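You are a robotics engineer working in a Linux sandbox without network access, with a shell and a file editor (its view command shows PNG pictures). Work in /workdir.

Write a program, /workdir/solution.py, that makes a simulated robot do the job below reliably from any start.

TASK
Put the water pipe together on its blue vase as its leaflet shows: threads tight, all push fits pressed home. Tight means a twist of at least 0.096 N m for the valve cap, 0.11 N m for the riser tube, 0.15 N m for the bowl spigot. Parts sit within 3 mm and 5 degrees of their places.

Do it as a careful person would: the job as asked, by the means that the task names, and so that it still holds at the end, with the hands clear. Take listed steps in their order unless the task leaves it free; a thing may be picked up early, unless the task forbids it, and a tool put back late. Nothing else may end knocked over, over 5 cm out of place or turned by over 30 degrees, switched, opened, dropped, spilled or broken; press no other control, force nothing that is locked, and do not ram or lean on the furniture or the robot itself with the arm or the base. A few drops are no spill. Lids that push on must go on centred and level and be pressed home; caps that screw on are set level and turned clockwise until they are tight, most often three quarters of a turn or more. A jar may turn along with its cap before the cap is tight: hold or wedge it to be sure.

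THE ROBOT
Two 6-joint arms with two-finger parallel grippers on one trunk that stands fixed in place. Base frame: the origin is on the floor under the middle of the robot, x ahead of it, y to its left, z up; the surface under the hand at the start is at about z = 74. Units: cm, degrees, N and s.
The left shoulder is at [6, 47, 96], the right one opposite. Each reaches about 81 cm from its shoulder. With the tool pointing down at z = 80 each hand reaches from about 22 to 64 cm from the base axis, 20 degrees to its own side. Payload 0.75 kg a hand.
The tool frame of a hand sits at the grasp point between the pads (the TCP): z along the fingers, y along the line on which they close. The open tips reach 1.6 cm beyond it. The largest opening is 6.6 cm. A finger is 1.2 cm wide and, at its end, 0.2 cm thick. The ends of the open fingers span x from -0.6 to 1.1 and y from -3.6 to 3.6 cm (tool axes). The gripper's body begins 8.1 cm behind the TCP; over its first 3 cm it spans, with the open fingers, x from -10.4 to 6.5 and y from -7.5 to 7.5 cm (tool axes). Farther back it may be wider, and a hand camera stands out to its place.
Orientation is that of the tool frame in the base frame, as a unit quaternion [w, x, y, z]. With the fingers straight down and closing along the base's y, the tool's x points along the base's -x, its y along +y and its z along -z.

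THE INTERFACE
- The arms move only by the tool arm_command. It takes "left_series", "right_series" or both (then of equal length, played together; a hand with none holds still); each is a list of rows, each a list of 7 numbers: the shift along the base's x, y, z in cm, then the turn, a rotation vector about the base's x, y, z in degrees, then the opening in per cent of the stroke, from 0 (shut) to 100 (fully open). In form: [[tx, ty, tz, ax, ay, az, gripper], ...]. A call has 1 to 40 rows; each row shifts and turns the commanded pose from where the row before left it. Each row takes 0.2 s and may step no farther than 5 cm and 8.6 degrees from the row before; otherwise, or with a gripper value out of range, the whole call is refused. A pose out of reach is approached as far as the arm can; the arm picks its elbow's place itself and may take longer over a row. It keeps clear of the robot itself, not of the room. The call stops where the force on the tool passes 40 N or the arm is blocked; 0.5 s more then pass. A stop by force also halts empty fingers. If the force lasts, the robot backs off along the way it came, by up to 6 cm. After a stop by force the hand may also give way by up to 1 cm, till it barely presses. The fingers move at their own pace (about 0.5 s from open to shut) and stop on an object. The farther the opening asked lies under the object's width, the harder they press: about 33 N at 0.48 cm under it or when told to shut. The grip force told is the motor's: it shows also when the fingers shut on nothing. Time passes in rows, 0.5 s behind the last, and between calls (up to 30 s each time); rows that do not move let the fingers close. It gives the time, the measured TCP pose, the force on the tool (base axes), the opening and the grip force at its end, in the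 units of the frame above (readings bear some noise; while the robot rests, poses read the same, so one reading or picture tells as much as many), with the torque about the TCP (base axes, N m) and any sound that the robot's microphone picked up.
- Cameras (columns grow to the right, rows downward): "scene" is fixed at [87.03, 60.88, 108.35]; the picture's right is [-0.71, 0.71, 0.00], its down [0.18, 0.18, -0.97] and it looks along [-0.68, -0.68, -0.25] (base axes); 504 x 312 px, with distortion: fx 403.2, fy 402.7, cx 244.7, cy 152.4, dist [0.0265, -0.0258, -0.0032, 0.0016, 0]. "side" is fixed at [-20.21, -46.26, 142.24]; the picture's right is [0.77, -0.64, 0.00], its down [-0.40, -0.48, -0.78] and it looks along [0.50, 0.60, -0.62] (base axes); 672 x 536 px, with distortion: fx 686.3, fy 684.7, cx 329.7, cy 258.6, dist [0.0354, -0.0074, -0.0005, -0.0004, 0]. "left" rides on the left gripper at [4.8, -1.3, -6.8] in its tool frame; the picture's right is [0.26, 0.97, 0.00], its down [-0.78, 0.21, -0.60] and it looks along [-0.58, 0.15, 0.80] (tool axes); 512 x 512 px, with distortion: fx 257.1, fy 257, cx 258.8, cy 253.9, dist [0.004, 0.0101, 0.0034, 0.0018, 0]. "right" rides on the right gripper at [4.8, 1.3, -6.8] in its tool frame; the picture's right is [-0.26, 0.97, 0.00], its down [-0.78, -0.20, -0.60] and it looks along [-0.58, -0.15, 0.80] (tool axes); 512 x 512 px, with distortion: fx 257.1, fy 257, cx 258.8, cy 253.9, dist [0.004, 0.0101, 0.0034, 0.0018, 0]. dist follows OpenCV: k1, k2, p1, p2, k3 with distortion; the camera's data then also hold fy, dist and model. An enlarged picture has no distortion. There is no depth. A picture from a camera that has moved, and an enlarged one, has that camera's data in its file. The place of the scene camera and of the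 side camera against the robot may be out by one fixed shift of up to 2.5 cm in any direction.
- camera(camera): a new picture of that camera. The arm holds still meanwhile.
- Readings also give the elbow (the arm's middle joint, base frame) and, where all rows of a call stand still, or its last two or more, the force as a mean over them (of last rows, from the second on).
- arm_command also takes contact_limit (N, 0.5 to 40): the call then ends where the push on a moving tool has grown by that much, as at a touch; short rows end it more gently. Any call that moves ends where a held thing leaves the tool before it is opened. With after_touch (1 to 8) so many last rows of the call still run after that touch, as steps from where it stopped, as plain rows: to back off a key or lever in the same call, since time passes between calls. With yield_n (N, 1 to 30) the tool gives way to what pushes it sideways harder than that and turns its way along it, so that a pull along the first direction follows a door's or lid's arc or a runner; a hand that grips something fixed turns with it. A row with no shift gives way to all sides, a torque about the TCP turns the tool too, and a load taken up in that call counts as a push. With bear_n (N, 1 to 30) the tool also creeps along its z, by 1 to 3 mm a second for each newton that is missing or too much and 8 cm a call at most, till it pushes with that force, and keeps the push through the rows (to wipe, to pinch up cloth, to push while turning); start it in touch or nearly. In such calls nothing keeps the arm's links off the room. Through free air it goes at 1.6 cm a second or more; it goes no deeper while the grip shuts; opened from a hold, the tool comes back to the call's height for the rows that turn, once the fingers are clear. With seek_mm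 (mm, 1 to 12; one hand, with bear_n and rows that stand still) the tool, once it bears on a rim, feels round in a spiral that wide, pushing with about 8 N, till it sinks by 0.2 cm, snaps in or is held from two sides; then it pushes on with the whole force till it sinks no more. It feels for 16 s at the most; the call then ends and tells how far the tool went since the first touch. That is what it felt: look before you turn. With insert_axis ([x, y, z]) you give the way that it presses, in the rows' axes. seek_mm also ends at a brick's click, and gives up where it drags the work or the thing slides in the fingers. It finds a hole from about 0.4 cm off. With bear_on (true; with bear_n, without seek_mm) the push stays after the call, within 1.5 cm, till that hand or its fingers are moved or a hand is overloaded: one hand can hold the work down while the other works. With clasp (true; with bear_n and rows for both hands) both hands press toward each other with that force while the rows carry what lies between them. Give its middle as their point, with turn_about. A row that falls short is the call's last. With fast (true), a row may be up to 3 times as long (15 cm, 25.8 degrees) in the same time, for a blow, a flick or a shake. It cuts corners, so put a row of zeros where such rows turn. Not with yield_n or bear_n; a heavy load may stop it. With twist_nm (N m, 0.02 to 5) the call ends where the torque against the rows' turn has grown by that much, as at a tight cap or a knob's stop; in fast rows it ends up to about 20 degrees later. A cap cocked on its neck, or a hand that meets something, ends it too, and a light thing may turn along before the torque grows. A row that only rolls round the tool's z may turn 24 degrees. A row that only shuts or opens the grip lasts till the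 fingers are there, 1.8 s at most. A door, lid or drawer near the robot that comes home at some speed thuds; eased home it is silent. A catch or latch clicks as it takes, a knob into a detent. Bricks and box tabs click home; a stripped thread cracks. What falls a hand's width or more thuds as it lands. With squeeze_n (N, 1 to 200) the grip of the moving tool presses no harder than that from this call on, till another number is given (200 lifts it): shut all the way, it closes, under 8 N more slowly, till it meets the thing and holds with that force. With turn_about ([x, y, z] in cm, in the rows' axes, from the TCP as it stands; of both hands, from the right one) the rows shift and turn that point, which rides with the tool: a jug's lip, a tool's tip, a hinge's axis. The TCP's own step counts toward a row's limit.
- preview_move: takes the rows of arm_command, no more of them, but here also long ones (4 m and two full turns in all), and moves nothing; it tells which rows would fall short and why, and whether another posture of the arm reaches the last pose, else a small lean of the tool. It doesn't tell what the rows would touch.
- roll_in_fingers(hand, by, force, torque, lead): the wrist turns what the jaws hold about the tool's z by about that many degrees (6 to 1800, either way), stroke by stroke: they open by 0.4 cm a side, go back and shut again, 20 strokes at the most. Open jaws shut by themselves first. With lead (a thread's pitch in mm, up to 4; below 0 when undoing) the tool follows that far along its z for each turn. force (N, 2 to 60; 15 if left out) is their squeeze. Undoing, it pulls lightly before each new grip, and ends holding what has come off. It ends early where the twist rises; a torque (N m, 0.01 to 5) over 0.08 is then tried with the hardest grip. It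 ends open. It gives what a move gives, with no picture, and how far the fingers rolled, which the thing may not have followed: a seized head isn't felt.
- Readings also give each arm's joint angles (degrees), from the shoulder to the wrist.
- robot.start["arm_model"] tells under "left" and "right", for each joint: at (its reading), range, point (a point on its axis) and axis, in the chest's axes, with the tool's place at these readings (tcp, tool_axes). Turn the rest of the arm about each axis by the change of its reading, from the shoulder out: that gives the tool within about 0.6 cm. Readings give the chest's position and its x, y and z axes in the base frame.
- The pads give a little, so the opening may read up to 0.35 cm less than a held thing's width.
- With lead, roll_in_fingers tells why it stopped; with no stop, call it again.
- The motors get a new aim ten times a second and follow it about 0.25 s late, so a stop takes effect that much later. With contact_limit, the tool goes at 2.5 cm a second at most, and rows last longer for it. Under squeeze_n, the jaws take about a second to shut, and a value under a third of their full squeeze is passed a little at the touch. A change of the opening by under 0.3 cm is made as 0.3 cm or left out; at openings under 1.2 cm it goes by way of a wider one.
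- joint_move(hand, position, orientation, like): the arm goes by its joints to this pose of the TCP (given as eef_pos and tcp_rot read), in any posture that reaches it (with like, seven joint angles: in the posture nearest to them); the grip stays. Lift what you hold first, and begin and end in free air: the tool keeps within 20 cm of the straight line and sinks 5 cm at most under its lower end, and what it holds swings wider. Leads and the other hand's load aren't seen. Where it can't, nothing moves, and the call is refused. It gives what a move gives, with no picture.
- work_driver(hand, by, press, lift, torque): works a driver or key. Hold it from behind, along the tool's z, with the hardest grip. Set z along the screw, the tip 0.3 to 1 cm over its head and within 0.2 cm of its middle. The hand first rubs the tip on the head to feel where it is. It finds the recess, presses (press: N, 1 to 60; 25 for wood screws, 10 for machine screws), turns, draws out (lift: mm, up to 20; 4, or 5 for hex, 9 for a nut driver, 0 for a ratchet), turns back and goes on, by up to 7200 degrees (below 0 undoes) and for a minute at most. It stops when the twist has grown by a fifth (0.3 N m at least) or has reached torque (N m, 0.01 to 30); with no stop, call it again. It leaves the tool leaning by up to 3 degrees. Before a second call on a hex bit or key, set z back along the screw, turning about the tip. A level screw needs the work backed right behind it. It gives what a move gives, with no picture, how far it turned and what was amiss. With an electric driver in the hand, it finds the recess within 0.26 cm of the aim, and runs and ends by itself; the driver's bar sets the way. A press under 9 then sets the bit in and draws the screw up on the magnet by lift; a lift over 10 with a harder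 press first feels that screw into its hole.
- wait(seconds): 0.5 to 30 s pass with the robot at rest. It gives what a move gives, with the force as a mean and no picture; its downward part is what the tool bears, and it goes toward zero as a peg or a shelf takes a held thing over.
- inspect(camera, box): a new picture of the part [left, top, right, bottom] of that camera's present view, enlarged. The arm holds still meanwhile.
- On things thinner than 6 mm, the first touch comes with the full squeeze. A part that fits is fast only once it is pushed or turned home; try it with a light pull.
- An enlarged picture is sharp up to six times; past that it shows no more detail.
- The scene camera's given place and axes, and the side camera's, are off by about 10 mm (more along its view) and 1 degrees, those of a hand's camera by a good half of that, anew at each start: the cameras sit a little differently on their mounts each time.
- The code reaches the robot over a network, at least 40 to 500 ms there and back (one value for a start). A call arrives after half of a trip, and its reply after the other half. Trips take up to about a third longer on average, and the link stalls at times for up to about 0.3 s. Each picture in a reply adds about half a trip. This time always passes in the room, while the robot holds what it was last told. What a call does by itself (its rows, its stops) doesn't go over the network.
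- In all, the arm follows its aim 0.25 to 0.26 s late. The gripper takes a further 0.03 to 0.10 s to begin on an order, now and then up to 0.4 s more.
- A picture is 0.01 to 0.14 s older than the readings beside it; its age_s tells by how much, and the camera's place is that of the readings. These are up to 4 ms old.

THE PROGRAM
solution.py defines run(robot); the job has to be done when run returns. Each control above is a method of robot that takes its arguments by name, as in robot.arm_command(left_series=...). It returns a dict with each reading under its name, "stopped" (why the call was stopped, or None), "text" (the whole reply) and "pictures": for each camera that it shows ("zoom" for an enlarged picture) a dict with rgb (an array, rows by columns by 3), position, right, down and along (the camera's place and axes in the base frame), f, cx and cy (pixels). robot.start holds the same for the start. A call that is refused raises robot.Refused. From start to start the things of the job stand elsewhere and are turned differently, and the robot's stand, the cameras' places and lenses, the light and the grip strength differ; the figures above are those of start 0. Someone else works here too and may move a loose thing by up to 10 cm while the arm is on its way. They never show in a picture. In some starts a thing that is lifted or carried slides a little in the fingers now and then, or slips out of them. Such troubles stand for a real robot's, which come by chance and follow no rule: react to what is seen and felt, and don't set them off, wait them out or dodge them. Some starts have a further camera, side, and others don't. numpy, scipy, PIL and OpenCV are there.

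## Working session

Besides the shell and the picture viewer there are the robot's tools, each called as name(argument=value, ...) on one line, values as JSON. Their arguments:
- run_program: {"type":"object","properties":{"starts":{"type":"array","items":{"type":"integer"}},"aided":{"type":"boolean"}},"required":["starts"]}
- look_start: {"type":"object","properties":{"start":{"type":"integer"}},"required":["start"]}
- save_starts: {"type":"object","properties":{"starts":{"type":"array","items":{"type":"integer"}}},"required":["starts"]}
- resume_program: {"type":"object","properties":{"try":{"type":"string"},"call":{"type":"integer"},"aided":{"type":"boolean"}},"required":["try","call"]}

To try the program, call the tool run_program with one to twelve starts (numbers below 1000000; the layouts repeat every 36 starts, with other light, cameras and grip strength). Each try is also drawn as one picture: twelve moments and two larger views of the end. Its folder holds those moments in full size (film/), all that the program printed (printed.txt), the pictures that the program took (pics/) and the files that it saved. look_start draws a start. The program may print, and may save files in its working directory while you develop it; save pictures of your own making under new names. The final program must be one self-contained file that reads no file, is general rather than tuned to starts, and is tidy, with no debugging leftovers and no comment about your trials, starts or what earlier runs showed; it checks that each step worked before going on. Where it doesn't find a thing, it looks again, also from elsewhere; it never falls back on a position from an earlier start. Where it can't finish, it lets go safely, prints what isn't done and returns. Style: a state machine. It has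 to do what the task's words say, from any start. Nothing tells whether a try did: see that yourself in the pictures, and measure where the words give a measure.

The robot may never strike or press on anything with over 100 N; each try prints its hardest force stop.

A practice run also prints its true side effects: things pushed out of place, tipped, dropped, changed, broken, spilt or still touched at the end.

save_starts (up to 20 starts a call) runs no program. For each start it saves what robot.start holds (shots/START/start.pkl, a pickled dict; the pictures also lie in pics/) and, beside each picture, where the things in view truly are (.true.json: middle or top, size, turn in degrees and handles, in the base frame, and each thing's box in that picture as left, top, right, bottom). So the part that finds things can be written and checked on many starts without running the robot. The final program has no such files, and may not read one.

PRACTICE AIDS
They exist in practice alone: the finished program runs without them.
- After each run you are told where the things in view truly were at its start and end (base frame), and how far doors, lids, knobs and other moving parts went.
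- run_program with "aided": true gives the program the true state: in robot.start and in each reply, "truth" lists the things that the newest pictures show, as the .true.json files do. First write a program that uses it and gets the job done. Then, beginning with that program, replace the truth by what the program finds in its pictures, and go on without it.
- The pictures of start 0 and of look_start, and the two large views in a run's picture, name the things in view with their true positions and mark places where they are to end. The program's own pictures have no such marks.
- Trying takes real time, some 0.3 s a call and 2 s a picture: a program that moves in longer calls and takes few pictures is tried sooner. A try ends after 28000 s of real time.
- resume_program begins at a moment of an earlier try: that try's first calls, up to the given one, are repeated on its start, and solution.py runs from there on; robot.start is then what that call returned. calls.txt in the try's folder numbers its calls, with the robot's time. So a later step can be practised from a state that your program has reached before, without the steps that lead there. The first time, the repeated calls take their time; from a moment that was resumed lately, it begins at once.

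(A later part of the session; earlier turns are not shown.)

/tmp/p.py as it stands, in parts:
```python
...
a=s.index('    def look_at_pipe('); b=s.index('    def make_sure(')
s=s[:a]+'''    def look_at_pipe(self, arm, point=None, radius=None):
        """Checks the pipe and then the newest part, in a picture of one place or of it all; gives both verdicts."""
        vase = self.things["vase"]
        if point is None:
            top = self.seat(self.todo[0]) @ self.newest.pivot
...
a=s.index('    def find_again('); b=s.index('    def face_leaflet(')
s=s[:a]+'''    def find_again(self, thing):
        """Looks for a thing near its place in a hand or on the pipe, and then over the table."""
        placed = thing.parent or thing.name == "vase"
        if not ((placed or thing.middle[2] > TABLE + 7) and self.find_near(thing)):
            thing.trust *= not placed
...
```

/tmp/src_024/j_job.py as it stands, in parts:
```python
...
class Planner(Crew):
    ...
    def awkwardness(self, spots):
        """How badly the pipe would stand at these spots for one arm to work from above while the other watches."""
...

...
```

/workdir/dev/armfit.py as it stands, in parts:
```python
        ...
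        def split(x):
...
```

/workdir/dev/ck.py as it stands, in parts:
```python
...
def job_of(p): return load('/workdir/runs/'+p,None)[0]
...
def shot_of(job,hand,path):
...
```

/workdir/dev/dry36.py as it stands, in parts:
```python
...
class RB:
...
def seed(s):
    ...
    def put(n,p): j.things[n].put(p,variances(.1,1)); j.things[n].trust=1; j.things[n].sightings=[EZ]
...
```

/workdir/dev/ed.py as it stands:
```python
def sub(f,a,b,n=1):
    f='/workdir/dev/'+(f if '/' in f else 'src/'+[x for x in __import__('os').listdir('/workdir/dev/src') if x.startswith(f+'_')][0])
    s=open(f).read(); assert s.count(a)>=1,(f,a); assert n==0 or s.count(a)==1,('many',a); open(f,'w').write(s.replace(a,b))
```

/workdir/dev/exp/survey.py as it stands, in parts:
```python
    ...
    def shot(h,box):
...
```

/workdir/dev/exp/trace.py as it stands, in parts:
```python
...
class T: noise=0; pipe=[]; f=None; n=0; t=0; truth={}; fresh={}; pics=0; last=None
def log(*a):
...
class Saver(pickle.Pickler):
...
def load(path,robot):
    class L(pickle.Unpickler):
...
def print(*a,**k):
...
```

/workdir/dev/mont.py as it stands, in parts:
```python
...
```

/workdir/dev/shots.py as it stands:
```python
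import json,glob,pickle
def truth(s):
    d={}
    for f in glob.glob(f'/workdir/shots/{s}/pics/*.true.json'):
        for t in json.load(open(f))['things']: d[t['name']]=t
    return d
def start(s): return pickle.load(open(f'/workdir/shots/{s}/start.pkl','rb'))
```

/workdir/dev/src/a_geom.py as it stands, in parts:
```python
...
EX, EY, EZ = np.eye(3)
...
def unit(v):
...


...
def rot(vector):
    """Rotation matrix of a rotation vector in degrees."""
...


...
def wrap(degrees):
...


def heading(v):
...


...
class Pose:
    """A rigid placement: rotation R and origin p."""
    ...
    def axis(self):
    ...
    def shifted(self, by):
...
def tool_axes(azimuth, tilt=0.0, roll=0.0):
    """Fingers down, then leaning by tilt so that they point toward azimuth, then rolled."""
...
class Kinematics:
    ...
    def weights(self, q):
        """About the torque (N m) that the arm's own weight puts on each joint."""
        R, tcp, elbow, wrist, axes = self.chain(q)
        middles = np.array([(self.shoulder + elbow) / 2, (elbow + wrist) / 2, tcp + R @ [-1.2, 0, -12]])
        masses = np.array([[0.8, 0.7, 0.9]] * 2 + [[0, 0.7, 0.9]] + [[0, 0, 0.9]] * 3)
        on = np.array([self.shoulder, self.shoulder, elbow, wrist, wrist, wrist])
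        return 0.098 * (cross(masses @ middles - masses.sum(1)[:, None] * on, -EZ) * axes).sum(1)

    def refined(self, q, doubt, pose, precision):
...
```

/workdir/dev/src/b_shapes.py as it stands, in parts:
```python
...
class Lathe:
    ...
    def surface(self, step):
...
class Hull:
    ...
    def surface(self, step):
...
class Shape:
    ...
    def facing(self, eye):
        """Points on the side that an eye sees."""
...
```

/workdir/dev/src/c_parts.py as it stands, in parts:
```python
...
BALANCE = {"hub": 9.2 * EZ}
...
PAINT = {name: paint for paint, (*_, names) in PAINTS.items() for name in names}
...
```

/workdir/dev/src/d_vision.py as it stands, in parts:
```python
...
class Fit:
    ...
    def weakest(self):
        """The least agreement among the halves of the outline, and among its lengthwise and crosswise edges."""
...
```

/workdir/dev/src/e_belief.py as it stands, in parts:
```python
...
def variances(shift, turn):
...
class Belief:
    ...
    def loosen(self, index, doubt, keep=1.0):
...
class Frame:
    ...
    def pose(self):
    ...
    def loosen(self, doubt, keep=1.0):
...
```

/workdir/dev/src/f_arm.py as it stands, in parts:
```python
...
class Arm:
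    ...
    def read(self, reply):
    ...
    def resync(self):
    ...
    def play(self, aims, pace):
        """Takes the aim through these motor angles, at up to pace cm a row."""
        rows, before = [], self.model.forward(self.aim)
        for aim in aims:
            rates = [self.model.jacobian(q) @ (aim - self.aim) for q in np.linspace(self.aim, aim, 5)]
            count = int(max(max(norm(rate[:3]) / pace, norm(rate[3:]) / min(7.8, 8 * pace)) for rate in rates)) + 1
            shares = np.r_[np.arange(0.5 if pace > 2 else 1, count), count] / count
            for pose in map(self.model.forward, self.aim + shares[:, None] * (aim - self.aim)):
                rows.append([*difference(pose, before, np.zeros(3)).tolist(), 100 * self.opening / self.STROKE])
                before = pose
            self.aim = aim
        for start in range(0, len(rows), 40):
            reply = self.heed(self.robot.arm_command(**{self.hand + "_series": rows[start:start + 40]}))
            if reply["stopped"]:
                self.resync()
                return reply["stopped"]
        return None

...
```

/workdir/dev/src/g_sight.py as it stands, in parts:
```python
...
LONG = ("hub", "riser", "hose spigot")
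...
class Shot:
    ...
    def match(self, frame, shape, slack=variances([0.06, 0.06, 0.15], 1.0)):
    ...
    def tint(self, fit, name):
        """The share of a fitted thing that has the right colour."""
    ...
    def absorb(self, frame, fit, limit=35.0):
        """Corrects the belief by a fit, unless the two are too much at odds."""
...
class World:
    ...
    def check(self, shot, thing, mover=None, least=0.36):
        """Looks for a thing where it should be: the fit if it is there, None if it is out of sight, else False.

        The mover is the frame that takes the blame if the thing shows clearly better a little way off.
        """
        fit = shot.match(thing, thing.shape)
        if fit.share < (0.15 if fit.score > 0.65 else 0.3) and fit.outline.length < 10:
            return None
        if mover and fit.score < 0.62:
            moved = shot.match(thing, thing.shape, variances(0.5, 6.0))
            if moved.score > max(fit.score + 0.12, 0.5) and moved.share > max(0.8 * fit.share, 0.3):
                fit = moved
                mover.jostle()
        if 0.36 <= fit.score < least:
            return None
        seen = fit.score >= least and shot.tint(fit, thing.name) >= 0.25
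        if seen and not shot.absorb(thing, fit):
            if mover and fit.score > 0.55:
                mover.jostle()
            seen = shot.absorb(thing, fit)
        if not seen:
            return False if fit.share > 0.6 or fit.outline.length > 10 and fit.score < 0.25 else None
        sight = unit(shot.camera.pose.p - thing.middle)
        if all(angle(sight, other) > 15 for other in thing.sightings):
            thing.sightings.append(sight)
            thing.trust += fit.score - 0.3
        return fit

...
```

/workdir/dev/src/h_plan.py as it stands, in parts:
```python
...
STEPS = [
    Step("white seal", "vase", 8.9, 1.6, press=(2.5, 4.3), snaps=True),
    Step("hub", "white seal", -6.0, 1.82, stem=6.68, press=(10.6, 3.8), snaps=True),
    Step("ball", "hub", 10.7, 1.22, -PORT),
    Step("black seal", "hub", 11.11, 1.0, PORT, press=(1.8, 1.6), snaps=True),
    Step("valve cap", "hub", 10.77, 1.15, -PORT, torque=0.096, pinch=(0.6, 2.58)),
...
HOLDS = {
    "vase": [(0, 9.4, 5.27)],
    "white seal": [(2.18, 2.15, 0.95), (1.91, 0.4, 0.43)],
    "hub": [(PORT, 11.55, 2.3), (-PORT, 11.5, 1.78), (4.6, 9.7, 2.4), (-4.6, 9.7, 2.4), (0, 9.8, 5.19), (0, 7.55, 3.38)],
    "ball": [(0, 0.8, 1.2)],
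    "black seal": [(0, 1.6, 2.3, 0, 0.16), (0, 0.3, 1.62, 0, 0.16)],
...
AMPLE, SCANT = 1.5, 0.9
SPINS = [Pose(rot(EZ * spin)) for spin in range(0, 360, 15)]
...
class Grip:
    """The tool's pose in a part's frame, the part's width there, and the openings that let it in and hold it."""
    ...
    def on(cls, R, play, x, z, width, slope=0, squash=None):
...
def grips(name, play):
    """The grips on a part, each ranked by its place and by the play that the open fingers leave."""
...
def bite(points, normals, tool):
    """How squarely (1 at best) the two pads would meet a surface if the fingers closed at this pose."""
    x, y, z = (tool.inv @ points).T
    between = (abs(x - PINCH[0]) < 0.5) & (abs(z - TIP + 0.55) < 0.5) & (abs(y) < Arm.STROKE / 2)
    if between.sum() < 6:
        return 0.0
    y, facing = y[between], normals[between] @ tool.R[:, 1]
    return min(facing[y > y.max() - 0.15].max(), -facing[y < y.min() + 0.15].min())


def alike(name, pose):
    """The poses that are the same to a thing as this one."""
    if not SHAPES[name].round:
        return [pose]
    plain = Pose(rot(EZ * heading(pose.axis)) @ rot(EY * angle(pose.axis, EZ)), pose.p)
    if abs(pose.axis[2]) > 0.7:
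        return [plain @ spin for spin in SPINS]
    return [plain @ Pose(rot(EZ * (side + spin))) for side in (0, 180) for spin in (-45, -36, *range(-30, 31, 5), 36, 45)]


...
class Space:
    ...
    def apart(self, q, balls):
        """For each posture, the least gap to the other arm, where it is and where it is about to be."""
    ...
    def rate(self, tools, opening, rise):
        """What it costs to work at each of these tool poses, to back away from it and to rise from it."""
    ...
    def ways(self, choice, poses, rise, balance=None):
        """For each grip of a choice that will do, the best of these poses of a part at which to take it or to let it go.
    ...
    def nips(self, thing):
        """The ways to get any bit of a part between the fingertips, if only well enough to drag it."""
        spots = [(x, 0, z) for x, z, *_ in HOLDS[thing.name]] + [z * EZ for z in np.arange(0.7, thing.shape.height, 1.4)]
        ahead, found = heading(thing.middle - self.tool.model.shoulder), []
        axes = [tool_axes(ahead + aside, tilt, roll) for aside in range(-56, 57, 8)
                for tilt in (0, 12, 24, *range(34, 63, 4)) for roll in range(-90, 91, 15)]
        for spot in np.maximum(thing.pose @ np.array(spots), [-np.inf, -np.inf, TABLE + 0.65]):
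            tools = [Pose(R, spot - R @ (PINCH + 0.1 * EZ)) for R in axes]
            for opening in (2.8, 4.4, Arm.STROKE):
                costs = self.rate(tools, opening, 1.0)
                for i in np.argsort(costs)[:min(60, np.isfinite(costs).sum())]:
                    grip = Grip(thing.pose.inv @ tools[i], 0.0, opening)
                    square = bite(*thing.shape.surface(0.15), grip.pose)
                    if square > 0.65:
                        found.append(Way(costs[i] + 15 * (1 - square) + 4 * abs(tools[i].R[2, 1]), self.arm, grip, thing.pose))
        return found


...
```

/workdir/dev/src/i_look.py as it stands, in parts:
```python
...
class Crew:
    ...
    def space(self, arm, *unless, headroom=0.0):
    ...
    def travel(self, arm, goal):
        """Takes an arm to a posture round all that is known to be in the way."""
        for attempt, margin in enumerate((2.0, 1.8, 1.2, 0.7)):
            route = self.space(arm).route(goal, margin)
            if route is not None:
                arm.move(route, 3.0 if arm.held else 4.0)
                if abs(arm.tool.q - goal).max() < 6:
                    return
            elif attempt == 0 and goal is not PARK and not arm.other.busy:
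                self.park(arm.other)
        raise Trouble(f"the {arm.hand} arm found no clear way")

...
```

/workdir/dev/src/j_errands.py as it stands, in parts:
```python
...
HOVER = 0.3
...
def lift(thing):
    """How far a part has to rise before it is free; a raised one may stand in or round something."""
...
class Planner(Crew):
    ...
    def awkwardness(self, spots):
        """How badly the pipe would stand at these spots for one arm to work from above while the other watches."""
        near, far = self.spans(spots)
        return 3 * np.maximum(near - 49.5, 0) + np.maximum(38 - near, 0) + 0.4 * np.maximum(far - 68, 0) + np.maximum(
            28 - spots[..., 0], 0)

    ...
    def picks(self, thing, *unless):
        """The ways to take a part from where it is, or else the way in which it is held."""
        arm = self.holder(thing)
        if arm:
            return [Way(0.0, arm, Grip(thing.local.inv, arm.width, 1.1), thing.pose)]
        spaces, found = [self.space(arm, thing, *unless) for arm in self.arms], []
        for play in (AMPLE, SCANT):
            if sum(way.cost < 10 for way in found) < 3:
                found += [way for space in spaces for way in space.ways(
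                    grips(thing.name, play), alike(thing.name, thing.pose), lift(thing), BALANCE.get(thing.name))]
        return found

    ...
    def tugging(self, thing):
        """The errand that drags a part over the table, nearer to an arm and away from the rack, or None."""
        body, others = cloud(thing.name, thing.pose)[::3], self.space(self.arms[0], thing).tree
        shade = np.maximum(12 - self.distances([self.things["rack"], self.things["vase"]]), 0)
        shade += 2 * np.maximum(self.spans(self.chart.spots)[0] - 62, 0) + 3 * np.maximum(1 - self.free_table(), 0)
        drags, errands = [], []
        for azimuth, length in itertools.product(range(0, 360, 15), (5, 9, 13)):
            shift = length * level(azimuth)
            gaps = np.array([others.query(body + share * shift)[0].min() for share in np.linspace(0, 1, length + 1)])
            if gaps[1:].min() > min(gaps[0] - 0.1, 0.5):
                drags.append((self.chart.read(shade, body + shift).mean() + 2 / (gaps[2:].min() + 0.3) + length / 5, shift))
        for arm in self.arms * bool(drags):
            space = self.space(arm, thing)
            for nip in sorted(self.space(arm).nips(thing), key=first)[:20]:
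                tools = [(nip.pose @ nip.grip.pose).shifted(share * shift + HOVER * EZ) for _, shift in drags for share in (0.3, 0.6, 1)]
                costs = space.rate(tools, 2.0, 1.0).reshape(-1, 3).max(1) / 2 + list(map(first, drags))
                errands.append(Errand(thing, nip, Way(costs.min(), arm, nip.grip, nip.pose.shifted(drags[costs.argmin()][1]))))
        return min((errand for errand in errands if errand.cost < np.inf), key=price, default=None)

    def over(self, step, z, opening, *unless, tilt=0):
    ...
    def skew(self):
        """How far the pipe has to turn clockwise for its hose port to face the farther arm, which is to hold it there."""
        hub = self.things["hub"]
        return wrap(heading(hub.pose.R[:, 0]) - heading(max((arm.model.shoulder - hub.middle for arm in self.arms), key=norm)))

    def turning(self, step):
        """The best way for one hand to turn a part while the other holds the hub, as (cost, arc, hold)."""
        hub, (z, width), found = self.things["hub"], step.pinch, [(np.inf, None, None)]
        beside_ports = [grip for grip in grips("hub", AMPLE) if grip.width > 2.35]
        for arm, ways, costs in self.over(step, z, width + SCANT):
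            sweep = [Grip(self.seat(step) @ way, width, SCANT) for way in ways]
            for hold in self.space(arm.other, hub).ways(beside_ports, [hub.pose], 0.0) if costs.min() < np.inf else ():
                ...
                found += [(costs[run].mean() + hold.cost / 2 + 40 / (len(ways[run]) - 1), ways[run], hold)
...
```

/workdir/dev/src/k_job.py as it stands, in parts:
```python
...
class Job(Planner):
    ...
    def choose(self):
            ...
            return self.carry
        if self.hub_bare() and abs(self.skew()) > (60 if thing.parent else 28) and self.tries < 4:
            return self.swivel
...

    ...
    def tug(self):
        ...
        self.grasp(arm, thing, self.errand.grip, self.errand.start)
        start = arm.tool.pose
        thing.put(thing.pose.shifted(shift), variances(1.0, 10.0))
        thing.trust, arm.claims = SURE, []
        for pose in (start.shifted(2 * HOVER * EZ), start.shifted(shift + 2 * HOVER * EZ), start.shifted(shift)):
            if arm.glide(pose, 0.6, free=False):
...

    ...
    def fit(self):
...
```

```bash
cd /workdir/dev; grep "riser" ../runs/040_start38/log.txt | head -12 | cut -c1-200; python3 mont.py /tmp/a.png 5 300 ../runs/040_start38/fit_*found_riser*; cat src/c_parts.py | cut -c1-170 | sed -n 1,107p
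```

```text
25   FOUND r riser 0.65 weak 0.38 [68.09  2.03 74.72] t90.0 TRUE [26.6, 14.6, 75.0] t99 y90
106   check l riser False 0.35 0.72 -1 [67.66  2.29 75.49] t90.1 TRUE [26.6, 14.6, 75.0] t99 y90
107   check l riser False 0.31 0.71 -1 [67.66  2.29 75.49] t90.1 TRUE [26.6, 14.6, 75.0] t99 y90
118   check l riser False 0.34 0.99 -1 [67.19  1.97 75.48] t89.9 TRUE [26.6, 14.6, 75.0] t99 y90
119   check l riser False 0.34 0.99 -1 [67.19  1.97 75.48] t89.9 TRUE [26.6, 14.6, 75.0] t99 y90
132   FOUND l riser 0.59 weak 0.54 [26.74 14.64 74.54] t98.9 TRUE [26.6, 14.6, 75.0] t99 y90
575 STATE choose riser 1102s cpu 243 261M
575 ERRAND left riser 9.35 fit [0. 3.] tilts 15.07 84.0
575 STATE take riser 1102s cpu 244 261M
578   check l riser ok 0.52 0.93 3 [26.91 14.43 74.84] t99.0 TRUE [26.6, 14.6, 75.0] t99 y90
580   check l riser ok 0.59 0.89 0 [26.88 14.41 74.87] t99.0 TRUE [26.6, 14.6, 75.0] t99 y90
585   check l riser ok 0.62 0.6 0 [26.9  14.54 79.22] t98.8 loc [-2.68 -0.02  1.48] TRUE [26.6, 14.7, 79.3] t99 y92


# ---------------------------------------------------------------- the kit (cm; z runs up each part as it is fitted)

S = SOFT
PORT = 4.11
TIP = 1.6
PINCH = np.array([0.3, 0.0, 1.2])
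TABLE = 74.0
SHAPES = {
    "vase": Shape(Lathe([(0, 0), (5.05, 0), (5.89, 0.85, S), (6.02, 2.7, S), (5.35, 5.0, S), (3.74, 6.98, S),
                         (2.635, 8.61), (2.635, 10.5), (2.195, 10.5), (2.15, 10.2, S), (2.15, 8.0, S), (0, 8.0)],
                        marks=[(6.02, 1.98), (6.05, 2.62)])),
    "white seal": Shape(Lathe([(1.7, 0), (2.05, 0), (2.125, 0.2, S), (2.125, 1.6), (2.65, 1.6), (2.65, 2.5),
                               (1.8, 2.5), (1.7, 2.2, S)])),
    "hub": Shape(Lathe([(0, 0), (0.5, 0), (0.598, 0.2, S), (0.598, 6.68), (1.5, 6.68), (1.69, 7.08, S), (1.69, 8.5),
                        (2.44, 8.5), (2.595, 8.66), (2.595, 10.6), (0.39, 10.6), (0.39, 11.35, S), (0.3, 11.45),
                        (0, 11.45)]),
                 block((-5.37, 5.37), (-1.2, 1.2), (9.02, 10.59), 0.12),
                 Lathe([(0, 10.6), (0.89, 10.6), (0.89, 11.92), (0.7, 11.92), (0.7, 10.7, S), (0, 10.7)], (-PORT, 0)),
                 Lathe([(0, 10.6), (1.15, 10.6), (1.15, 12.11), (0.9, 12.11), (0.9, 10.7, S), (0, 10.7)], (PORT, 0))),
    "ball": Shape(Lathe([(0.6 * math.sin(a), 0.6 - 0.6 * math.cos(a), S) for a in np.linspace(0, math.pi, 13)])),
    "black seal": Shape(Lathe([(0.5, 0), (0.75, 0), (0.812, 0.2, S), (0.812, 1.0), (1.148, 1.0), (1.148, 1.8),
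                               (0.612, 1.8), (0.5, 1.5, S)])),
    "valve cap": Shape(Lathe([(0, 1.3), (0.86, 1.3, S), (0.86, 0.15, S), (0.96, 0), (1.29, 0), (1.29, 1.8),
                              (1.095, 2.0), (0, 2.0)])),
    "hose spigot": Shape(Lathe([(0, 0), (0.39, 0), (0.49, 0.23, S), (0.49, 1.3), (0.8, 1.3), (0.94, 1.44), (0.94, 2.36),
                                (0.8, 2.5), (0.66, 2.5), (0.66, 3.81, S), (0.48, 4.1), (0, 4.1)],
                               marks=[(0.685, z) for z in (2.89, 3.09, 3.39, 3.59)])),
    "riser": Shape(Lathe([(0, 0.9), (0.4, 0.9, S), (0.4, 0.2, S), (0.5, 0), (1.396, 0), (1.396, 1.5), (0.496, 1.5),
                          (0.496, 7.39, S), (0.39, 7.51), (0.39, 8.25, S), (0.28, 8.4), (0, 8.4)])),
    "collar": Shape(Lathe([(0.53, 0), (1.783, 0), (1.783, 0.31, S), (1.095, 2.6), (0.53, 2.6)])),
    "bead": Shape(Lathe([(0.54, 0.2, S), (0.63, 0), (1.08, 0), (1.76, 0.7, S), (1.91, 1.5, S), (1.76, 2.3, S),
                         (1.08, 3.0), (0.63, 3.0), (0.54, 2.8, S)])),
    "dish": Shape(Lathe([(0.54, 0), (4.98, 0), (5.99, 1.59), (5.72, 1.59), (4.79, 0.26), (0.54, 0.26)])),
    "bowl spigot": Shape(Lathe([(0, 0.9), (0.4, 0.9, S), (0.4, 0.2, S), (0.5, 0), (1.348, 0), (1.348, 1.3), (0.79, 1.3),
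                                (0.79, 2.6, S), (0.694, 2.8), (0, 2.8)], marks=[(0.393, 2.81)])),
    "orange seal": Shape(Lathe([(0.815, 0), (1.597, 0), (1.597, 0.79), (1.177, 0.79), (1.177, 1.68, S), (1.08, 2.0),
                                (0.815, 2.0)])),
    "head": Shape(Lathe([(0, 0), (1.787, 0), (1.787, 1.77, S), (1.688, 2.4), (2.687, 3.8), (2.687, 5.2), (2.228, 5.2),
                         (2.228, 3.7), (0, 3.7)])),
    "lid": Shape(Lathe([(0, 0), (2.05, 0), (2.05, 0.65), (2.8, 0.65), (2.8, 0.95), (1.73, 1.58, S), (0.4, 1.62),
                        (0.4, 2.09), (0.57, 2.09), (0.885, 2.39), (0.885, 2.98), (0.6, 3.29), (0, 3.29)])),
    "rack": Shape(block((-2.48, 2.48), (-8.5, 8.5), (0, 0.7)), block((2.48, 5.65), (-2.4, 2.4), (0, 0.7)),
                  block((5.65, 10.47), (-2.41, 2.41), (0, 8.75)), peg(1.76, (8.65, 8.75), (8.06, 0)),
                  peg(0.7, (0.7, 2.2)), peg(0.3, (0.7, 1.88), (0, 6.27)), peg(0.3, (0.7, 1.88), (0, -6.27))),
    "block": Shape(block((-2.0, 2.0), (-2.0, 2.0), (0, 2.0)), peg(0.55, (1.9, 2.0))),
    "leaflet": Shape(Hull([(x, y, z) for x, z in ((-7.7, 0), (-7.2, 0), (7.6, 26.5), (8.1, 26.5)) for y in (-21, 21)])),
}

FIXTURES = ("rack", "block", "leaflet")
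WEIGHTS = {"vase": 5.0, "hub": 2.0, "dish": 1.0, "head": 0.8}
BALANCE = {"hub": 9.2 * EZ}

# Ranges of hue, saturation and brightness against the table, and the things that show them.
PAINTS = {
    "blue": ((190, 225), (0.25, 1.0), (0.2, 3.0), ["vase"]),
    "wood": ((24, 34), (0.3, 0.75), (0.3, 3.0), ["rack", "block"]),
    "clay": ((10, 19), (0.45, 0.85), (0.25, 3.0), ["head"]),
    "green": ((120, 165), (0.2, 1.0), (0.2, 3.0), ["bead"]),
    "orange": ((17, 25), (0.58, 1.0), (0.25, 3.0), ["orange seal"]),
    "red": ((-8, 10), (0.5, 1.0), (0.3, 3.0), ["ball"]),
    "brass": ((33, 55), (0.3, 1.0), (0.25, 3.0), ["collar", "bowl spigot", "valve cap"]),
    "white": ((-60, 300), (0.0, 0.22), (0.45, 4.0), ["white seal"]),
    "paper": ((-60, 300), (0.0, 0.25), (1.1, 9.0), []),
    "steel": ((-60, 300), (0.0, 0.14), (0.0, 4.0), ["dish", "hub", "lid", "riser", "hose spigot"]),
    "black": ((-60, 300), (0.0, 0.25), (0.0, 0.5), ["black seal"]),
}
PAINT = {name: paint for paint, (*_, names) in PAINTS.items() for name in names}


def painted(colour, paint):
    low, high = np.array(PAINTS[paint][:3]).T
    return ((colour >= low) & (colour <= high)).all(-1)


@functools.lru_cache(None)
def rests(name):
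    """The ways in which a thing can rest on the table, as poses with its middle above the origin."""
    shape = SHAPES[name]
    points = shape.surface(0.1 if shape.radius < 5 else 0.25)[0]
    leans = [np.eye(3)]
    if name == "hub":
        leans += [rot(EY * 90) @ rot(EZ * spin) for spin in (90, 73, 107)] + [rot(EY * 180)]
    elif name not in FIXTURES + ("ball", "vase"):
        corners = np.vstack([shape.solids[0].profile, shape.solids[0].profile * [-1, 1]])
        hull, weight = ConvexHull(corners), np.array([0, points[:, 2].mean()])
        for (a, b), (nr, nz, _) in zip(corners[hull.simplices], hull.equations):
            if nr > -1e-6 and nz > -0.99 and norm(b - a) > 0.6 and -0.3 < unit(b - a) @ (weight - a) < norm(b - a) + 0.3:
                leans.append(swing([nr, 0, nz], -EZ))
    return [Pose(R, [*-(R @ shape.middle)[:2], TABLE - (points @ R[2]).min()]) for R in leans]


@functools.lru_cache(40)
def fingers(width):
    """The fingers at this opening, in the tool's frame: their wedge-shaped ends, and their roots."""
    tip = [(x, y, TIP) for x in (-0.16, 0.82) for y in (0, 0.155)]
    waist = [(-1.85, 0.46, -3.07), (-1.95, 2.22, -3.07), (1.74, 0.51, -3.07), (1.74, 2.24, -3.07)]
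    root = [(x, y, z) for x, z in [(-1.9, -2.9), (1.75, -2.9), (2.4, -3.9), (2.7, -4.7), (-2.7, -5.3), (2.1, -7.3),
                                   (-2.1, -7.3)] for y in (0.25 - 0.07 * z, 2.5 if z < -3 else 2.2)]
    return [Shape(*(Hull([(x, side * (width / 2 + y), z) for x, y, z in corners], crease=179) for side in (1, -1)))
            for corners in (tip + waist, root)]


RAIL = block((-2.4, 2.4), (-7.5, 7.5), (-9.7, -7.3))
HAND = Shape(RAIL, block((-3.2, 2.6), (-3, 3), (-22, -9.7)), block((-10.4, -3.2), (-2.2, 2.2), (-14.2, -10)),
             block((2.4, 6.5), (-2.3, 2.3), (-8.8, -6.3)))
```

View /tmp/a.png

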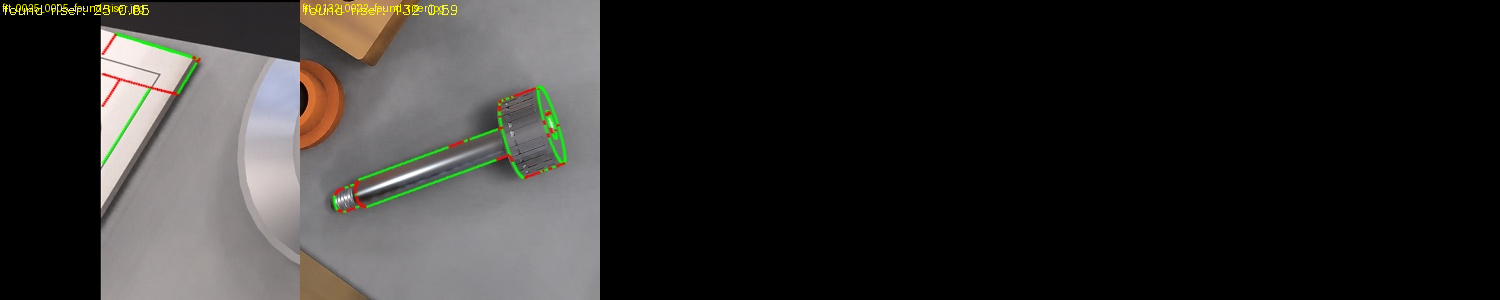

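```bash
cd /workdir/dev; sed -n 1,25p settle.py | cut -c1-200; cat > /tmp/t.py <<'E'
import sys; sys.path.insert(0,'/workdir/dev')
from ck import *
import ck,io
T.f=io.StringIO(); ck.overlay=lambda *a,**k:0
def pics(d):
    calls=[l.split() for l in open(d+'/calls.txt') if l[0].isdigit()]
    shots=[int(c[0]) for c in calls if c[-1] in('inspect','camera')]
    files=sorted((f for f in glob.glob(d+'/pics/*.png') if not os.path.basename(f).startswith('000_')),key=lambda f:int(os.path.basename(f).split('_')[0]))
    assert len(shots)==len(files),(len(shots),len(files))
    return dict(zip(shots,files))
for d in sorted(glob.glob('/workdir/runs/041_start*')):
    P=pics(d); L=open(d+'/log.txt').read().split('\n'); res=[]
    for i,l in enumerate(L):
        m=re.match(r'(\d+) STATE (take|tug)',l)
        if not m: continue
        j=None
        for l2 in L[i+1:]:
            if 'STATE' in l2 or ' loc ' in l2: break
            c=re.match(r'(\d+)\s+check (\w) (.+?) (ok|False|None) ([\d.]+) ([\d.]+)',l2)
            if c and PAINT.get(c[3])=='steel':
                j=j or job_of(f'{d[14:]}/ck_{int(m[1]):04d}_{m[2]}.pkl'); th=j.things[c[3]]
                if th.parent: break
                h='lr'.index(c[2]); j.arms[h].width=j.errand.grip.opening if j.errand.arm is j.arms[h] else 6.6
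                th.loosen(variances(.1,1)); shot=shot_of(j,h,P[int(c[1])][14:]); f=shot.match(th,th.shape)
                if f.score>.3: shot.absorb(th,f); res.append(f'{c[3][:3]} {f.score:.2f}/{f.weakest():.2f}/{f.share:.1f}')
    builtins.print(d[-2:],' | '.join(res),flush=True)
E
python3 /tmp/t.py
```

```text
import json,glob,re,sys,numpy as np,cv2,pickle
np.set_printoptions(precision=2,suppress=True,linewidth=200)
def pics(d):
    calls=[l.split() for l in open(d+'calls.txt')]
    pc=[int(c[0]) for c in calls if c[3] in('inspect','camera')]
    fs=sorted(glob.glob(d+'pics/*.json'),key=lambda f:int(re.findall(r'pics/(\d+)',f)[0]))
    return calls,dict(zip(pc,[f for f in fs if 'true' not in f and '/000' not in f]))
if __name__=='__main__':
  for run in sys.argv[1:]:
    d=f'../runs/{run}/'; calls,P=pics(d); out=[]
    for n in P:
        if n+1 in P and n-1 not in P and n>3:
            a,b=(json.load(open(P[k])) for k in(n,n+1))
            if np.linalg.norm(np.subtract(a['position'],b['position']))>2 or 'zoom' not in P[n] or 'zoom' not in P[n+1]: continue
            A,B=(cv2.imread(P[k][:-4]+'png',0).astype(np.float32) for k in(n,n+1))
            if a['f']>b['f']: continue
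            s=a['f']/b['f']; M=np.array([[s,0,a['cx']-s*b['cx']],[0,s,a['cy']-s*b['cy']]])
            W=cv2.warpAffine(A,M,B.shape[::-1],flags=cv2.WARP_INVERSE_MAP|cv2.INTER_CUBIC)
            if (W==0).mean()>.3: continue
            (dx,dy),q=cv2.phaseCorrelate(W,B,cv2.createHanningWindow(B.shape[::-1],cv2.CV_32F))
            da=np.subtract(b['along'],a['along']); rd=-np.degrees([da@a['right'],da@a['down']])
            out.append((n,float(calls[n-2][1])-float(calls[n-3][1]),a['age_s'],*np.degrees([dx/b['f'],dy/b['f']]),*rd,q))
    out=np.array(out); e=np.linalg.norm(out[:,3:5]-out[:,5:7],axis=1)
    print(run,len(out),'median',np.median(e)); print(out[np.argsort(-e)[:8]])
13 hub 0.45/0.44/0.9 | hub 0.44/0.43/0.8 | hos 0.60/0.53/1.0 | hos 0.62/0.57/1.0 | ris 0.63/0.54/1.0 | ris 0.66/0.56/1.0
45 lid 0.67/0.64/1.0 | lid 0.63/0.57/1.0 | hub 0.56/0.54/0.9 | hub 0.61/0.57/0.9 | hos 0.56/0.48/1.0 | hos 0.57/0.49/1.0 | ris 0.46/0.39/1.0 | ris 0.46/0.35/1.0 | dis 0.80/0.80/0.8 | dis 0.77/0.74/0.7
47 hub 0.37/0.32/0.9 | hub 0.44/0.40/0.8 | hos 0.46/0.38/1.0 | hos 0.47/0.35/1.0 | ris 0.31/0.23/1.0 | ris 0.46/0.31/1.0 | dis 0.81/0.73/0.8 | dis 0.82/0.79/0.8 | lid 0.77/0.72/0.9 | lid 0.79/0.73/0.9
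49 hub 0.53/0.49/0.8 | hub 0.54/0.49/0.8 | hos 0.56/0.49/1.0 | hos 0.57/0.50/1.0 | ris 0.62/0.57/1.0 | ris 0.60/0.54/1.0 | dis 0.83/0.74/0.8 | dis 0.84/0.80/0.7 | lid 0.84/0.84/1.0 | lid 0.83/0.81/1.0
51 lid 0.74/0.71/1.0 | lid 0.74/0.69/1.0 | hub 0.56/0.48/1.0 | hub 0.55/0.50/0.9 | hos 0.62/0.56/1.0 | hos 0.65/0.55/1.0 | ris 0.40/0.08/0.9 | ris 0.39/0.12/0.7 | ris 0.37/0.03/0.8 | ris 0.40/0.07/0.8 | ris 0.46/0.08/0.7 | ris 0.50/0.04/0.5 | ris 0.56/0.03/0.6 | ris 0.52/0.03/0.6 | ris 0.35/0.07/0.7 | ris 0.37/0.13/0.7 | ris 0.37/0.14/0.3
52 hos 0.62/0.56/1.0 | hos 0.58/0.53/1.0 | lid 0.73/0.65/1.0 | lid 0.70/0.63/1.0 | hub 0.53/0.46/0.9 | hub 0.51/0.47/0.9 | hub 0.61/0.54/0.9 | hub 0.63/0.58/0.8 | hos 0.56/0.50/1.0 | hos 0.53/0.44/1.0 | ris 0.69/0.57/1.0 | ris 0.68/0.57/1.0
54 hub 0.47/0.44/0.8 | hub 0.51/0.48/0.7 | hos 0.61/0.53/1.0 | hos 0.62/0.54/1.0 | ris 0.52/0.43/1.0 | ris 0.50/0.45/1.0
58 lid 0.75/0.71/1.0 | lid 0.75/0.71/1.0 | hub 0.60/0.55/1.0 | hub 0.47/0.44/1.0 | hos 0.59/0.51/1.0 | hos 0.61/0.54/1.0 | ris 0.61/0.55/1.0 | ris 0.63/0.58/1.0 | dis 0.78/0.75/0.8 | dis 0.75/0.73/0.7 | lid 0.76/0.69/0.9 | lid 0.74/0.64/0.9
59 hos 0.46/0.40/1.0 | hos 0.47/0.40/1.0 | lid 0.75/0.68/1.0 | lid 0.74/0.70/1.0 | hub 0.53/0.47/0.9 | hub 0.57/0.49/0.9 | hos 0.53/0.51/1.0 | hos 0.53/0.49/1.0 | ris 0.61/0.57/1.0 | ris 0.62/0.57/1.0 | dis 0.78/0.74/0.9 | dis 0.74/0.68/0.8 | lid 0.76/0.73/1.0 | lid 0.75/0.72/1.0
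t6 hub 0.56/0.54/0.8 | hub 0.57/0.57/0.8 | hos 0.55/0.51/1.0 | hos 0.56/0.53/1.0 | ris 0.49/0.34/1.0 | ris 0.47/0.30/1.0
61 hub 0.54/0.49/0.9 | hub 0.57/0.50/0.8 | hos 0.54/0.52/1.0 | hos 0.54/0.51/1.0 | hos 0.56/0.55/1.0 | hos 0.57/0.56/1.0 | ris 0.42/0.40/1.0 | ris 0.51/0.47/1.0 | dis 0.68/0.61/0.8 | dis 0.63/0.56/0.7 | lid 0.73/0.71/1.0 | lid 0.70/0.66/1.0
```

```bash
cd /workdir/dev; cat > /tmp/t.py <<'E'
import sys; sys.path.insert(0,'/workdir/dev')
from dry36 import *
import io
T.f=io.StringIO()
j=seed(6)
for t in j.things.values():
    if t.name!='vase': t.trust=0; t.sightings=[]
def build(x,y,skew):
    v=j.things['vase']; j.todo=list(STEPS)
    far=max((a.model.shoulder-[x,y,0] for a in j.arms),key=norm)
    v.put(Pose(rot(EZ*(heading(far)+skew)),[x,y,74]),variances(.1,1)); out=[]
    for s in STEPS: j.things[s.name].trust=0; j.things[s.name].sightings=[]; j.things[s.name].put(Pose(),variances(.1,1))
    for s in STEPS[:11]:
        th=j.things[s.name]; th.put(j.things[s.onto].pose@s.seat,variances(.01,.1),j.things[s.onto]); th.trust=1
        if s.torque:
            c,arc,h=j.turning(s); out.append('--' if c==np.inf else '%2.0f'%c)
    return '/'.join(out)
for x in map(int,sys.argv[1:]):
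    for y in (4,8,12,16,20,25): builtins.print(x,y,'awk %.1f'%j.awkwardness(np.array([x,y,74.])),*[build(x,y,s) for s in (-25,0,25)],flush=True)
E
(python3 /tmp/t.py 28 31 34 > /tmp/o1.txt &  python3 /tmp/t.py 37 41 45 > /tmp/o2.txt; wait); cat /tmp/o1.txt /tmp/o2.txt
```

```text
28 4 awk 0.0  7/14/--  7/14/ 6  6/14/ 7
28 8 awk 0.0  7/--/--  7/15/ 6  6/14/ 6
28 12 awk 0.0  7/--/--  6/12/ 6  6/14/ 6
28 16 awk 0.0  7/--/--  6/11/ 6  6/14/ 6
28 20 awk 4.2  7/--/--  6/11/ 6  6/14/ 6
28 25 awk 9.8  8/--/--  6/11/ 6  6/13/ 6
31 4 awk 0.7  7/20/--  6/11/ 7  6/14/ 7
31 8 awk 0.0  7/--/--  6/11/ 6  6/14/ 6
31 12 awk 0.0  7/--/ 9  6/11/ 6  6/14/ 6
31 16 awk 0.0  7/--/ 8  6/11/ 6  6/14/ 6
31 20 awk 2.6  7/--/ 7  6/11/ 6  6/13/ 6
31 25 awk 8.0  8/--/ 7  6/11/ 6  6/13/ 6
34 4 awk 5.4  7/--/ 8  6/11/ 7  6/13/ 8
34 8 awk 0.0  7/--/ 7  6/11/ 6  6/13/ 7
34 12 awk 0.0  7/--/ 6  6/11/ 6  6/13/ 6
34 16 awk 0.4  7/--/ 6  6/11/ 6  6/13/ 6
34 20 awk 1.9  7/--/ 6  6/11/ 6  6/13/ 6
34 25 awk 6.1  7/--/ 7  6/11/ 6  7/13/ 7
37 4 awk 10.5  7/12/10  6/11/10  6/13/10
37 8 awk 1.0  7/11/ 7  6/11/ 7  6/13/ 7
37 12 awk 0.0  6/11/ 6  6/11/ 6  6/13/ 6
37 16 awk 0.9  6/11/ 6  6/11/ 6  6/13/ 6
37 20 awk 2.3  6/11/ 6  6/11/ 6  6/13/ 6
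37 25 awk 4.2  7/12/ 7  6/11/ 6  7/13/ 7
41 4 awk 17.8 10/13/--  7/13/--  7/15/--
41 8 awk 8.7  7/11/ 9  6/11/ 9  6/13/ 9
41 12 awk 0.2  6/11/ 7  6/11/ 7  6/13/ 7
41 16 awk 1.6  6/11/ 7  6/11/ 6  6/12/ 7
41 20 awk 3.0  7/11/ 7  6/11/ 6  6/12/ 7
41 25 awk 4.8  9/13/ 9  7/11/ 7  9/14/ 9
45 4 awk 25.7 --/--/-- 38/--/--  9/--/--
45 8 awk 17.0 11/13/--  8/13/--  7/13/--
45 12 awk 9.8  7/12/ 9  6/11/ 9  7/12/ 9
45 16 awk 3.4  7/11/ 7  6/11/ 7  6/12/ 7
45 20 awk 3.8  7/12/ 7  6/11/ 7  7/12/ 7
45 25 awk 5.6 --/--/--  7/12/ 7 --/--/--
```

```bash
cd /workdir/dev; cat > /tmp/t.py <<'E'
import sys; sys.path.insert(0,'/workdir/dev')
from ck import *
j=job_of('041_start52/ck_0853_choose.pkl')
th=j.things['collar']; print(j.things['rack'].pose.p)
arm=j.arms[0]; sp=j.space(arm,th)
for t in list(range(-60,-19,3))+list(range(21,60,3)):
    g=Grip.on(tool_axes(0,t),SCANT,*HOLDS['collar'][0])
    out=[]
    for s in range(0,360,4):
        tool=th.pose@Pose(rot(EZ*s))@g.pose
        c=sp.rate([tool],g.opening,4.5)[0]
        if c<np.inf: out.append((round(heading(tool.axis)),round(c)))
    print(t,out)
E
python3 /tmp/t.py; python3 tv.py 041_start52:853
```

```text
[44.11 15.32 73.94]
-60 []
-57 []
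-54 []
-51 []
-48 []
-45 []
-42 []
-39 []
-36 []
-33 []
-30 []
-27 []
-24 []
-21 []
21 []
24 []
27 []
30 [(-20, 10), (-16, 9), (-12, 13)]
33 [(-16, 8)]
36 []
39 []
42 []
45 []
48 []
51 []
54 []
57 []
```

View /tmp/t.png

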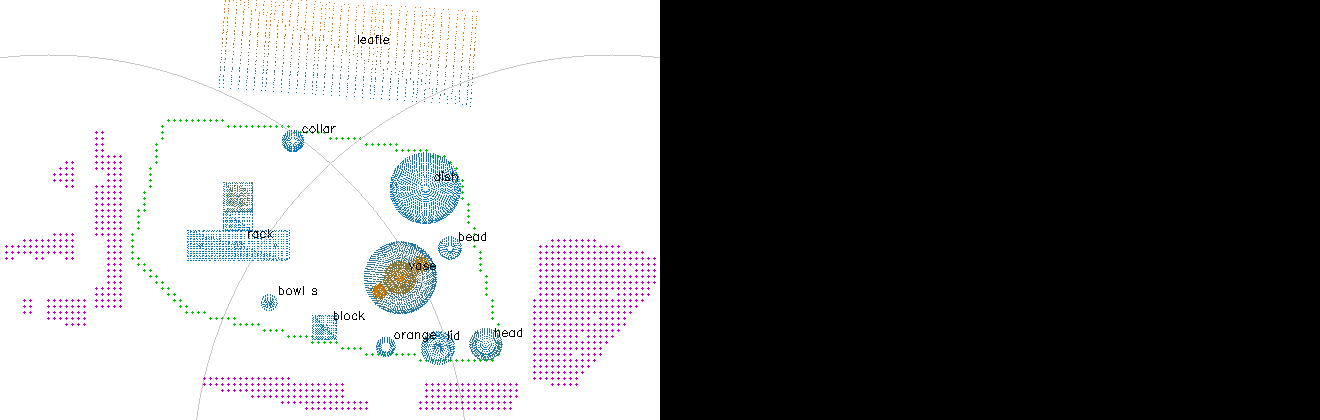

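```bash
cd /workdir/dev; rm -rf /tmp/src_bak4; cp -r src /tmp/src_bak4; cat > /tmp/e.py <<'E'
from ed import sub
sub('f','''            if reply["stopped"]:
                self.resync()
                return reply["stopped"]''','''            if reply["stopped"] or "can't take that pose" in reply["text"]:
                self.resync()
                return reply["stopped"]''')
sub('i','(2.0, 1.8, 1.2, 0.7)','(2.0, 1.95, 1.8, 1.2, 0.7)')
sub('g','''        seen = fit.score >= least and shot.tint(fit, thing.name) >= 0.25
''','''        patchy = thing.name in LONG and not thing.parent and fit.weakest() < 0.4 * fit.score
        seen = fit.score >= least and not patchy and shot.tint(fit, thing.name) >= 0.25
''')
sub('j','''        return 3 * np.maximum(near - 49.5, 0) + np.maximum(38 - near, 0) + 0.4 * np.maximum(far - 68, 0) + np.maximum(
            28 - spots[..., 0], 0)''','''        cramped = np.maximum(38 - near, 0) + 0.8 * np.maximum(35 - spots[..., 0], 0)
        return 3 * np.maximum(near - 49.5, 0) + 0.4 * np.maximum(far - 68, 0) + cramped''')
sub('j','''        """How far the pipe has to turn clockwise for its hose port to face the farther arm, which is to hold it there."""
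        hub = self.things["hub"]
        return wrap(heading(hub.pose.R[:, 0]) - heading(max((arm.model.shoulder - hub.middle for arm in self.arms), key=norm)))''',
'''        """How far the pipe has to turn clockwise for the farther arm to hold it by its hose port, clear of the trunk."""
        hub = self.things["hub"]
        toward = max((arm.model.shoulder - hub.middle for arm in self.arms), key=norm) + 10 * EX
        return wrap(heading(hub.pose.R[:, 0]) - heading(toward))''')
sub('k','(60 if thing.parent else 28)','(60 if thing.parent else 18)')
sub('j','''[grip for grip in grips("hub", AMPLE) if grip.width > 2.35]''','''[grip for grip in grips("hub", AMPLE) + grips("hub", SCANT) if grip.width > 2.35 and grip.pose.axis[0] < -0.7]''')
sub('j','''        for play in (AMPLE, SCANT):
            if sum(way.cost < 10 for way in found) < 3:
                found += [way for space in spaces for way in space.ways(
                    grips(thing.name, play), alike(thing.name, thing.pose), lift(thing), BALANCE.get(thing.name))]''',
'''        for play, every in ((AMPLE, 15), (SCANT, 4)):
            if sum(way.cost < 10 for way in found) < 3:
                found += [way for space in spaces for way in space.ways(
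                    grips(thing.name, play), alike(thing.name, thing.pose, every), lift(thing), BALANCE.get(thing.name))]''')
sub('h','''def alike(name, pose):
    """The poses that are the same to a thing as this one."""''','''def alike(name, pose, every):
    """The poses that are the same to a thing as this one; for one that stands, at every so many degrees."""''')
sub('h','[plain @ spin for spin in SPINS]','[plain @ Pose(rot(EZ * spin)) for spin in range(0, 360, every)]')
sub('h','''    """How squarely (1 at best) the two pads would meet a surface if the fingers closed at this pose."""''',
'''    """How squarely (1 at best) the two pads would meet a surface if the fingers closed at this pose, and how far apart."""''')
sub('h','''        return 0.0
    y, facing''','''        return 0.0, 0.0
    y, facing''')
sub('h','''-facing[y < y.min() + 0.15].min())''','''-facing[y < y.min() + 0.15].min()), np.ptp(y)''')
sub('h','''if only well enough to drag it."""''','''if only well enough to drag it; a cone is not squeezed."""''')
sub('h','''                    grip = Grip(thing.pose.inv @ tools[i], 0.0, opening)
                    square = bite(*thing.shape.surface(0.15), grip.pose)
                    if square > 0.65:
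''','''                    square, width = bite(*thing.shape.surface(0.15), thing.pose.inv @ tools[i])
                    grip = Grip(thing.pose.inv @ tools[i], 0.0, opening, width * (thing.name == "collar"))
                    if square > 0.65:
''')
sub('j','''.max(1) / 2 + list(map(first, drags))
''','''.max(1) / 2 + list(map(first, drags))
                if nip.grip.closing:
                    costs[[abs(unit(shift) @ tools[0].R[:, 1]) < 0.9 for _, shift in drags]] = np.inf
''')
sub('k','''        start = arm.tool.pose
        thing.put(thing.pose.shifted(shift), variances(1.0, 10.0))''','''        start, rise = arm.tool.pose, (0.5 if self.errand.grip.closing else 2) * HOVER * EZ
        thing.put(thing.pose.shifted(shift), variances(1.0, 10.0))''')
sub('k','(start.shifted(2 * HOVER * EZ), start.shifted(shift + 2 * HOVER * EZ), start.shifted(shift))','(start.shifted(rise), start.shifted(shift + rise), start.shifted(shift))')
E
python3 -c "exec(open('/tmp/e.py').read())"; grep -h "HOLD" ../runs/04[01]_*/log.txt ../runs/038*/log.txt | awk '{$1="";$2="";$3="";print}' | sed 's/\[ /[/g; s/ \]/]/g' | sed 's/ [0-9]*$//' | sort | uniq -c; grep -h "can't take" ../runs/041_start45/log.txt | cut -c1-50; python3 - <<'E'
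import pickle
s=pickle.load(open('/workdir/shots/0/start.pkl','rb')); print(s['text'][:300])
E
grep -rn "can't take\|out of reach" ../runs/0*/printed.txt | head -3
```

```text
      1    [4.6 0. 9.7] [-0.87 0. -0.5]
     66    [4.6 0. 9.7] [-0.95 0. -0.31]
      6    [4.6 0. 9.7] [-0.99 0. -0.1]
1124    . arm_ r 40  [ 44.76 -29.92  81.59] F [ 0.
time: 0.0
left_eef_pos: [26.23, 12.44, 108.78]
left_tcp_rot: [-0.006, 0.002, 1.0, 0.01]
left_force: [0.5, 0.2, 0.2]
left_wrist_torque: [0.0, 0.02, 0.0]
left_width: 6.6
left_grip_force: 0.0
left_joint angles: [59.6, 9.4, 0.0, 72.7, 0.1, 99.2, 59.4]
left_elbow: [11.51, 37.71, 124.6]
right_eef_pos: [33
../runs/005_start0/printed.txt:39:right hand out of reach, approached as far as the arm can: row 6 (row 6: the arm is stretched; short by 0.9 cm and 2.0 degrees)
../runs/005_start0/printed.txt:42:chest axes: [[1.0, 0.0, 0.0], [0.0, 1.0, 0.0], [0.0, 0.0, 1.0]] ['stopped', 'text', 'time', 'left_eef_pos', 'left_tcp_rot', 'left_force', 'left_wrist_torque', 'left_width', 'left_grip_force', 'left_joint angles', 'left_elbow', 'right_eef_pos', 'right_tcp_rot', 'right_force', 'right_wrist_torque', 'right_width', 'right_grip_force', 'right_joint angles', 'right_elbow', 'right hand out of reach, approached as far as the arm can', "right joints allow a turn about the tool's z of", 'chest position', 'chest axes', 'truth', 'pictures'] [] 1.125168800354004
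```

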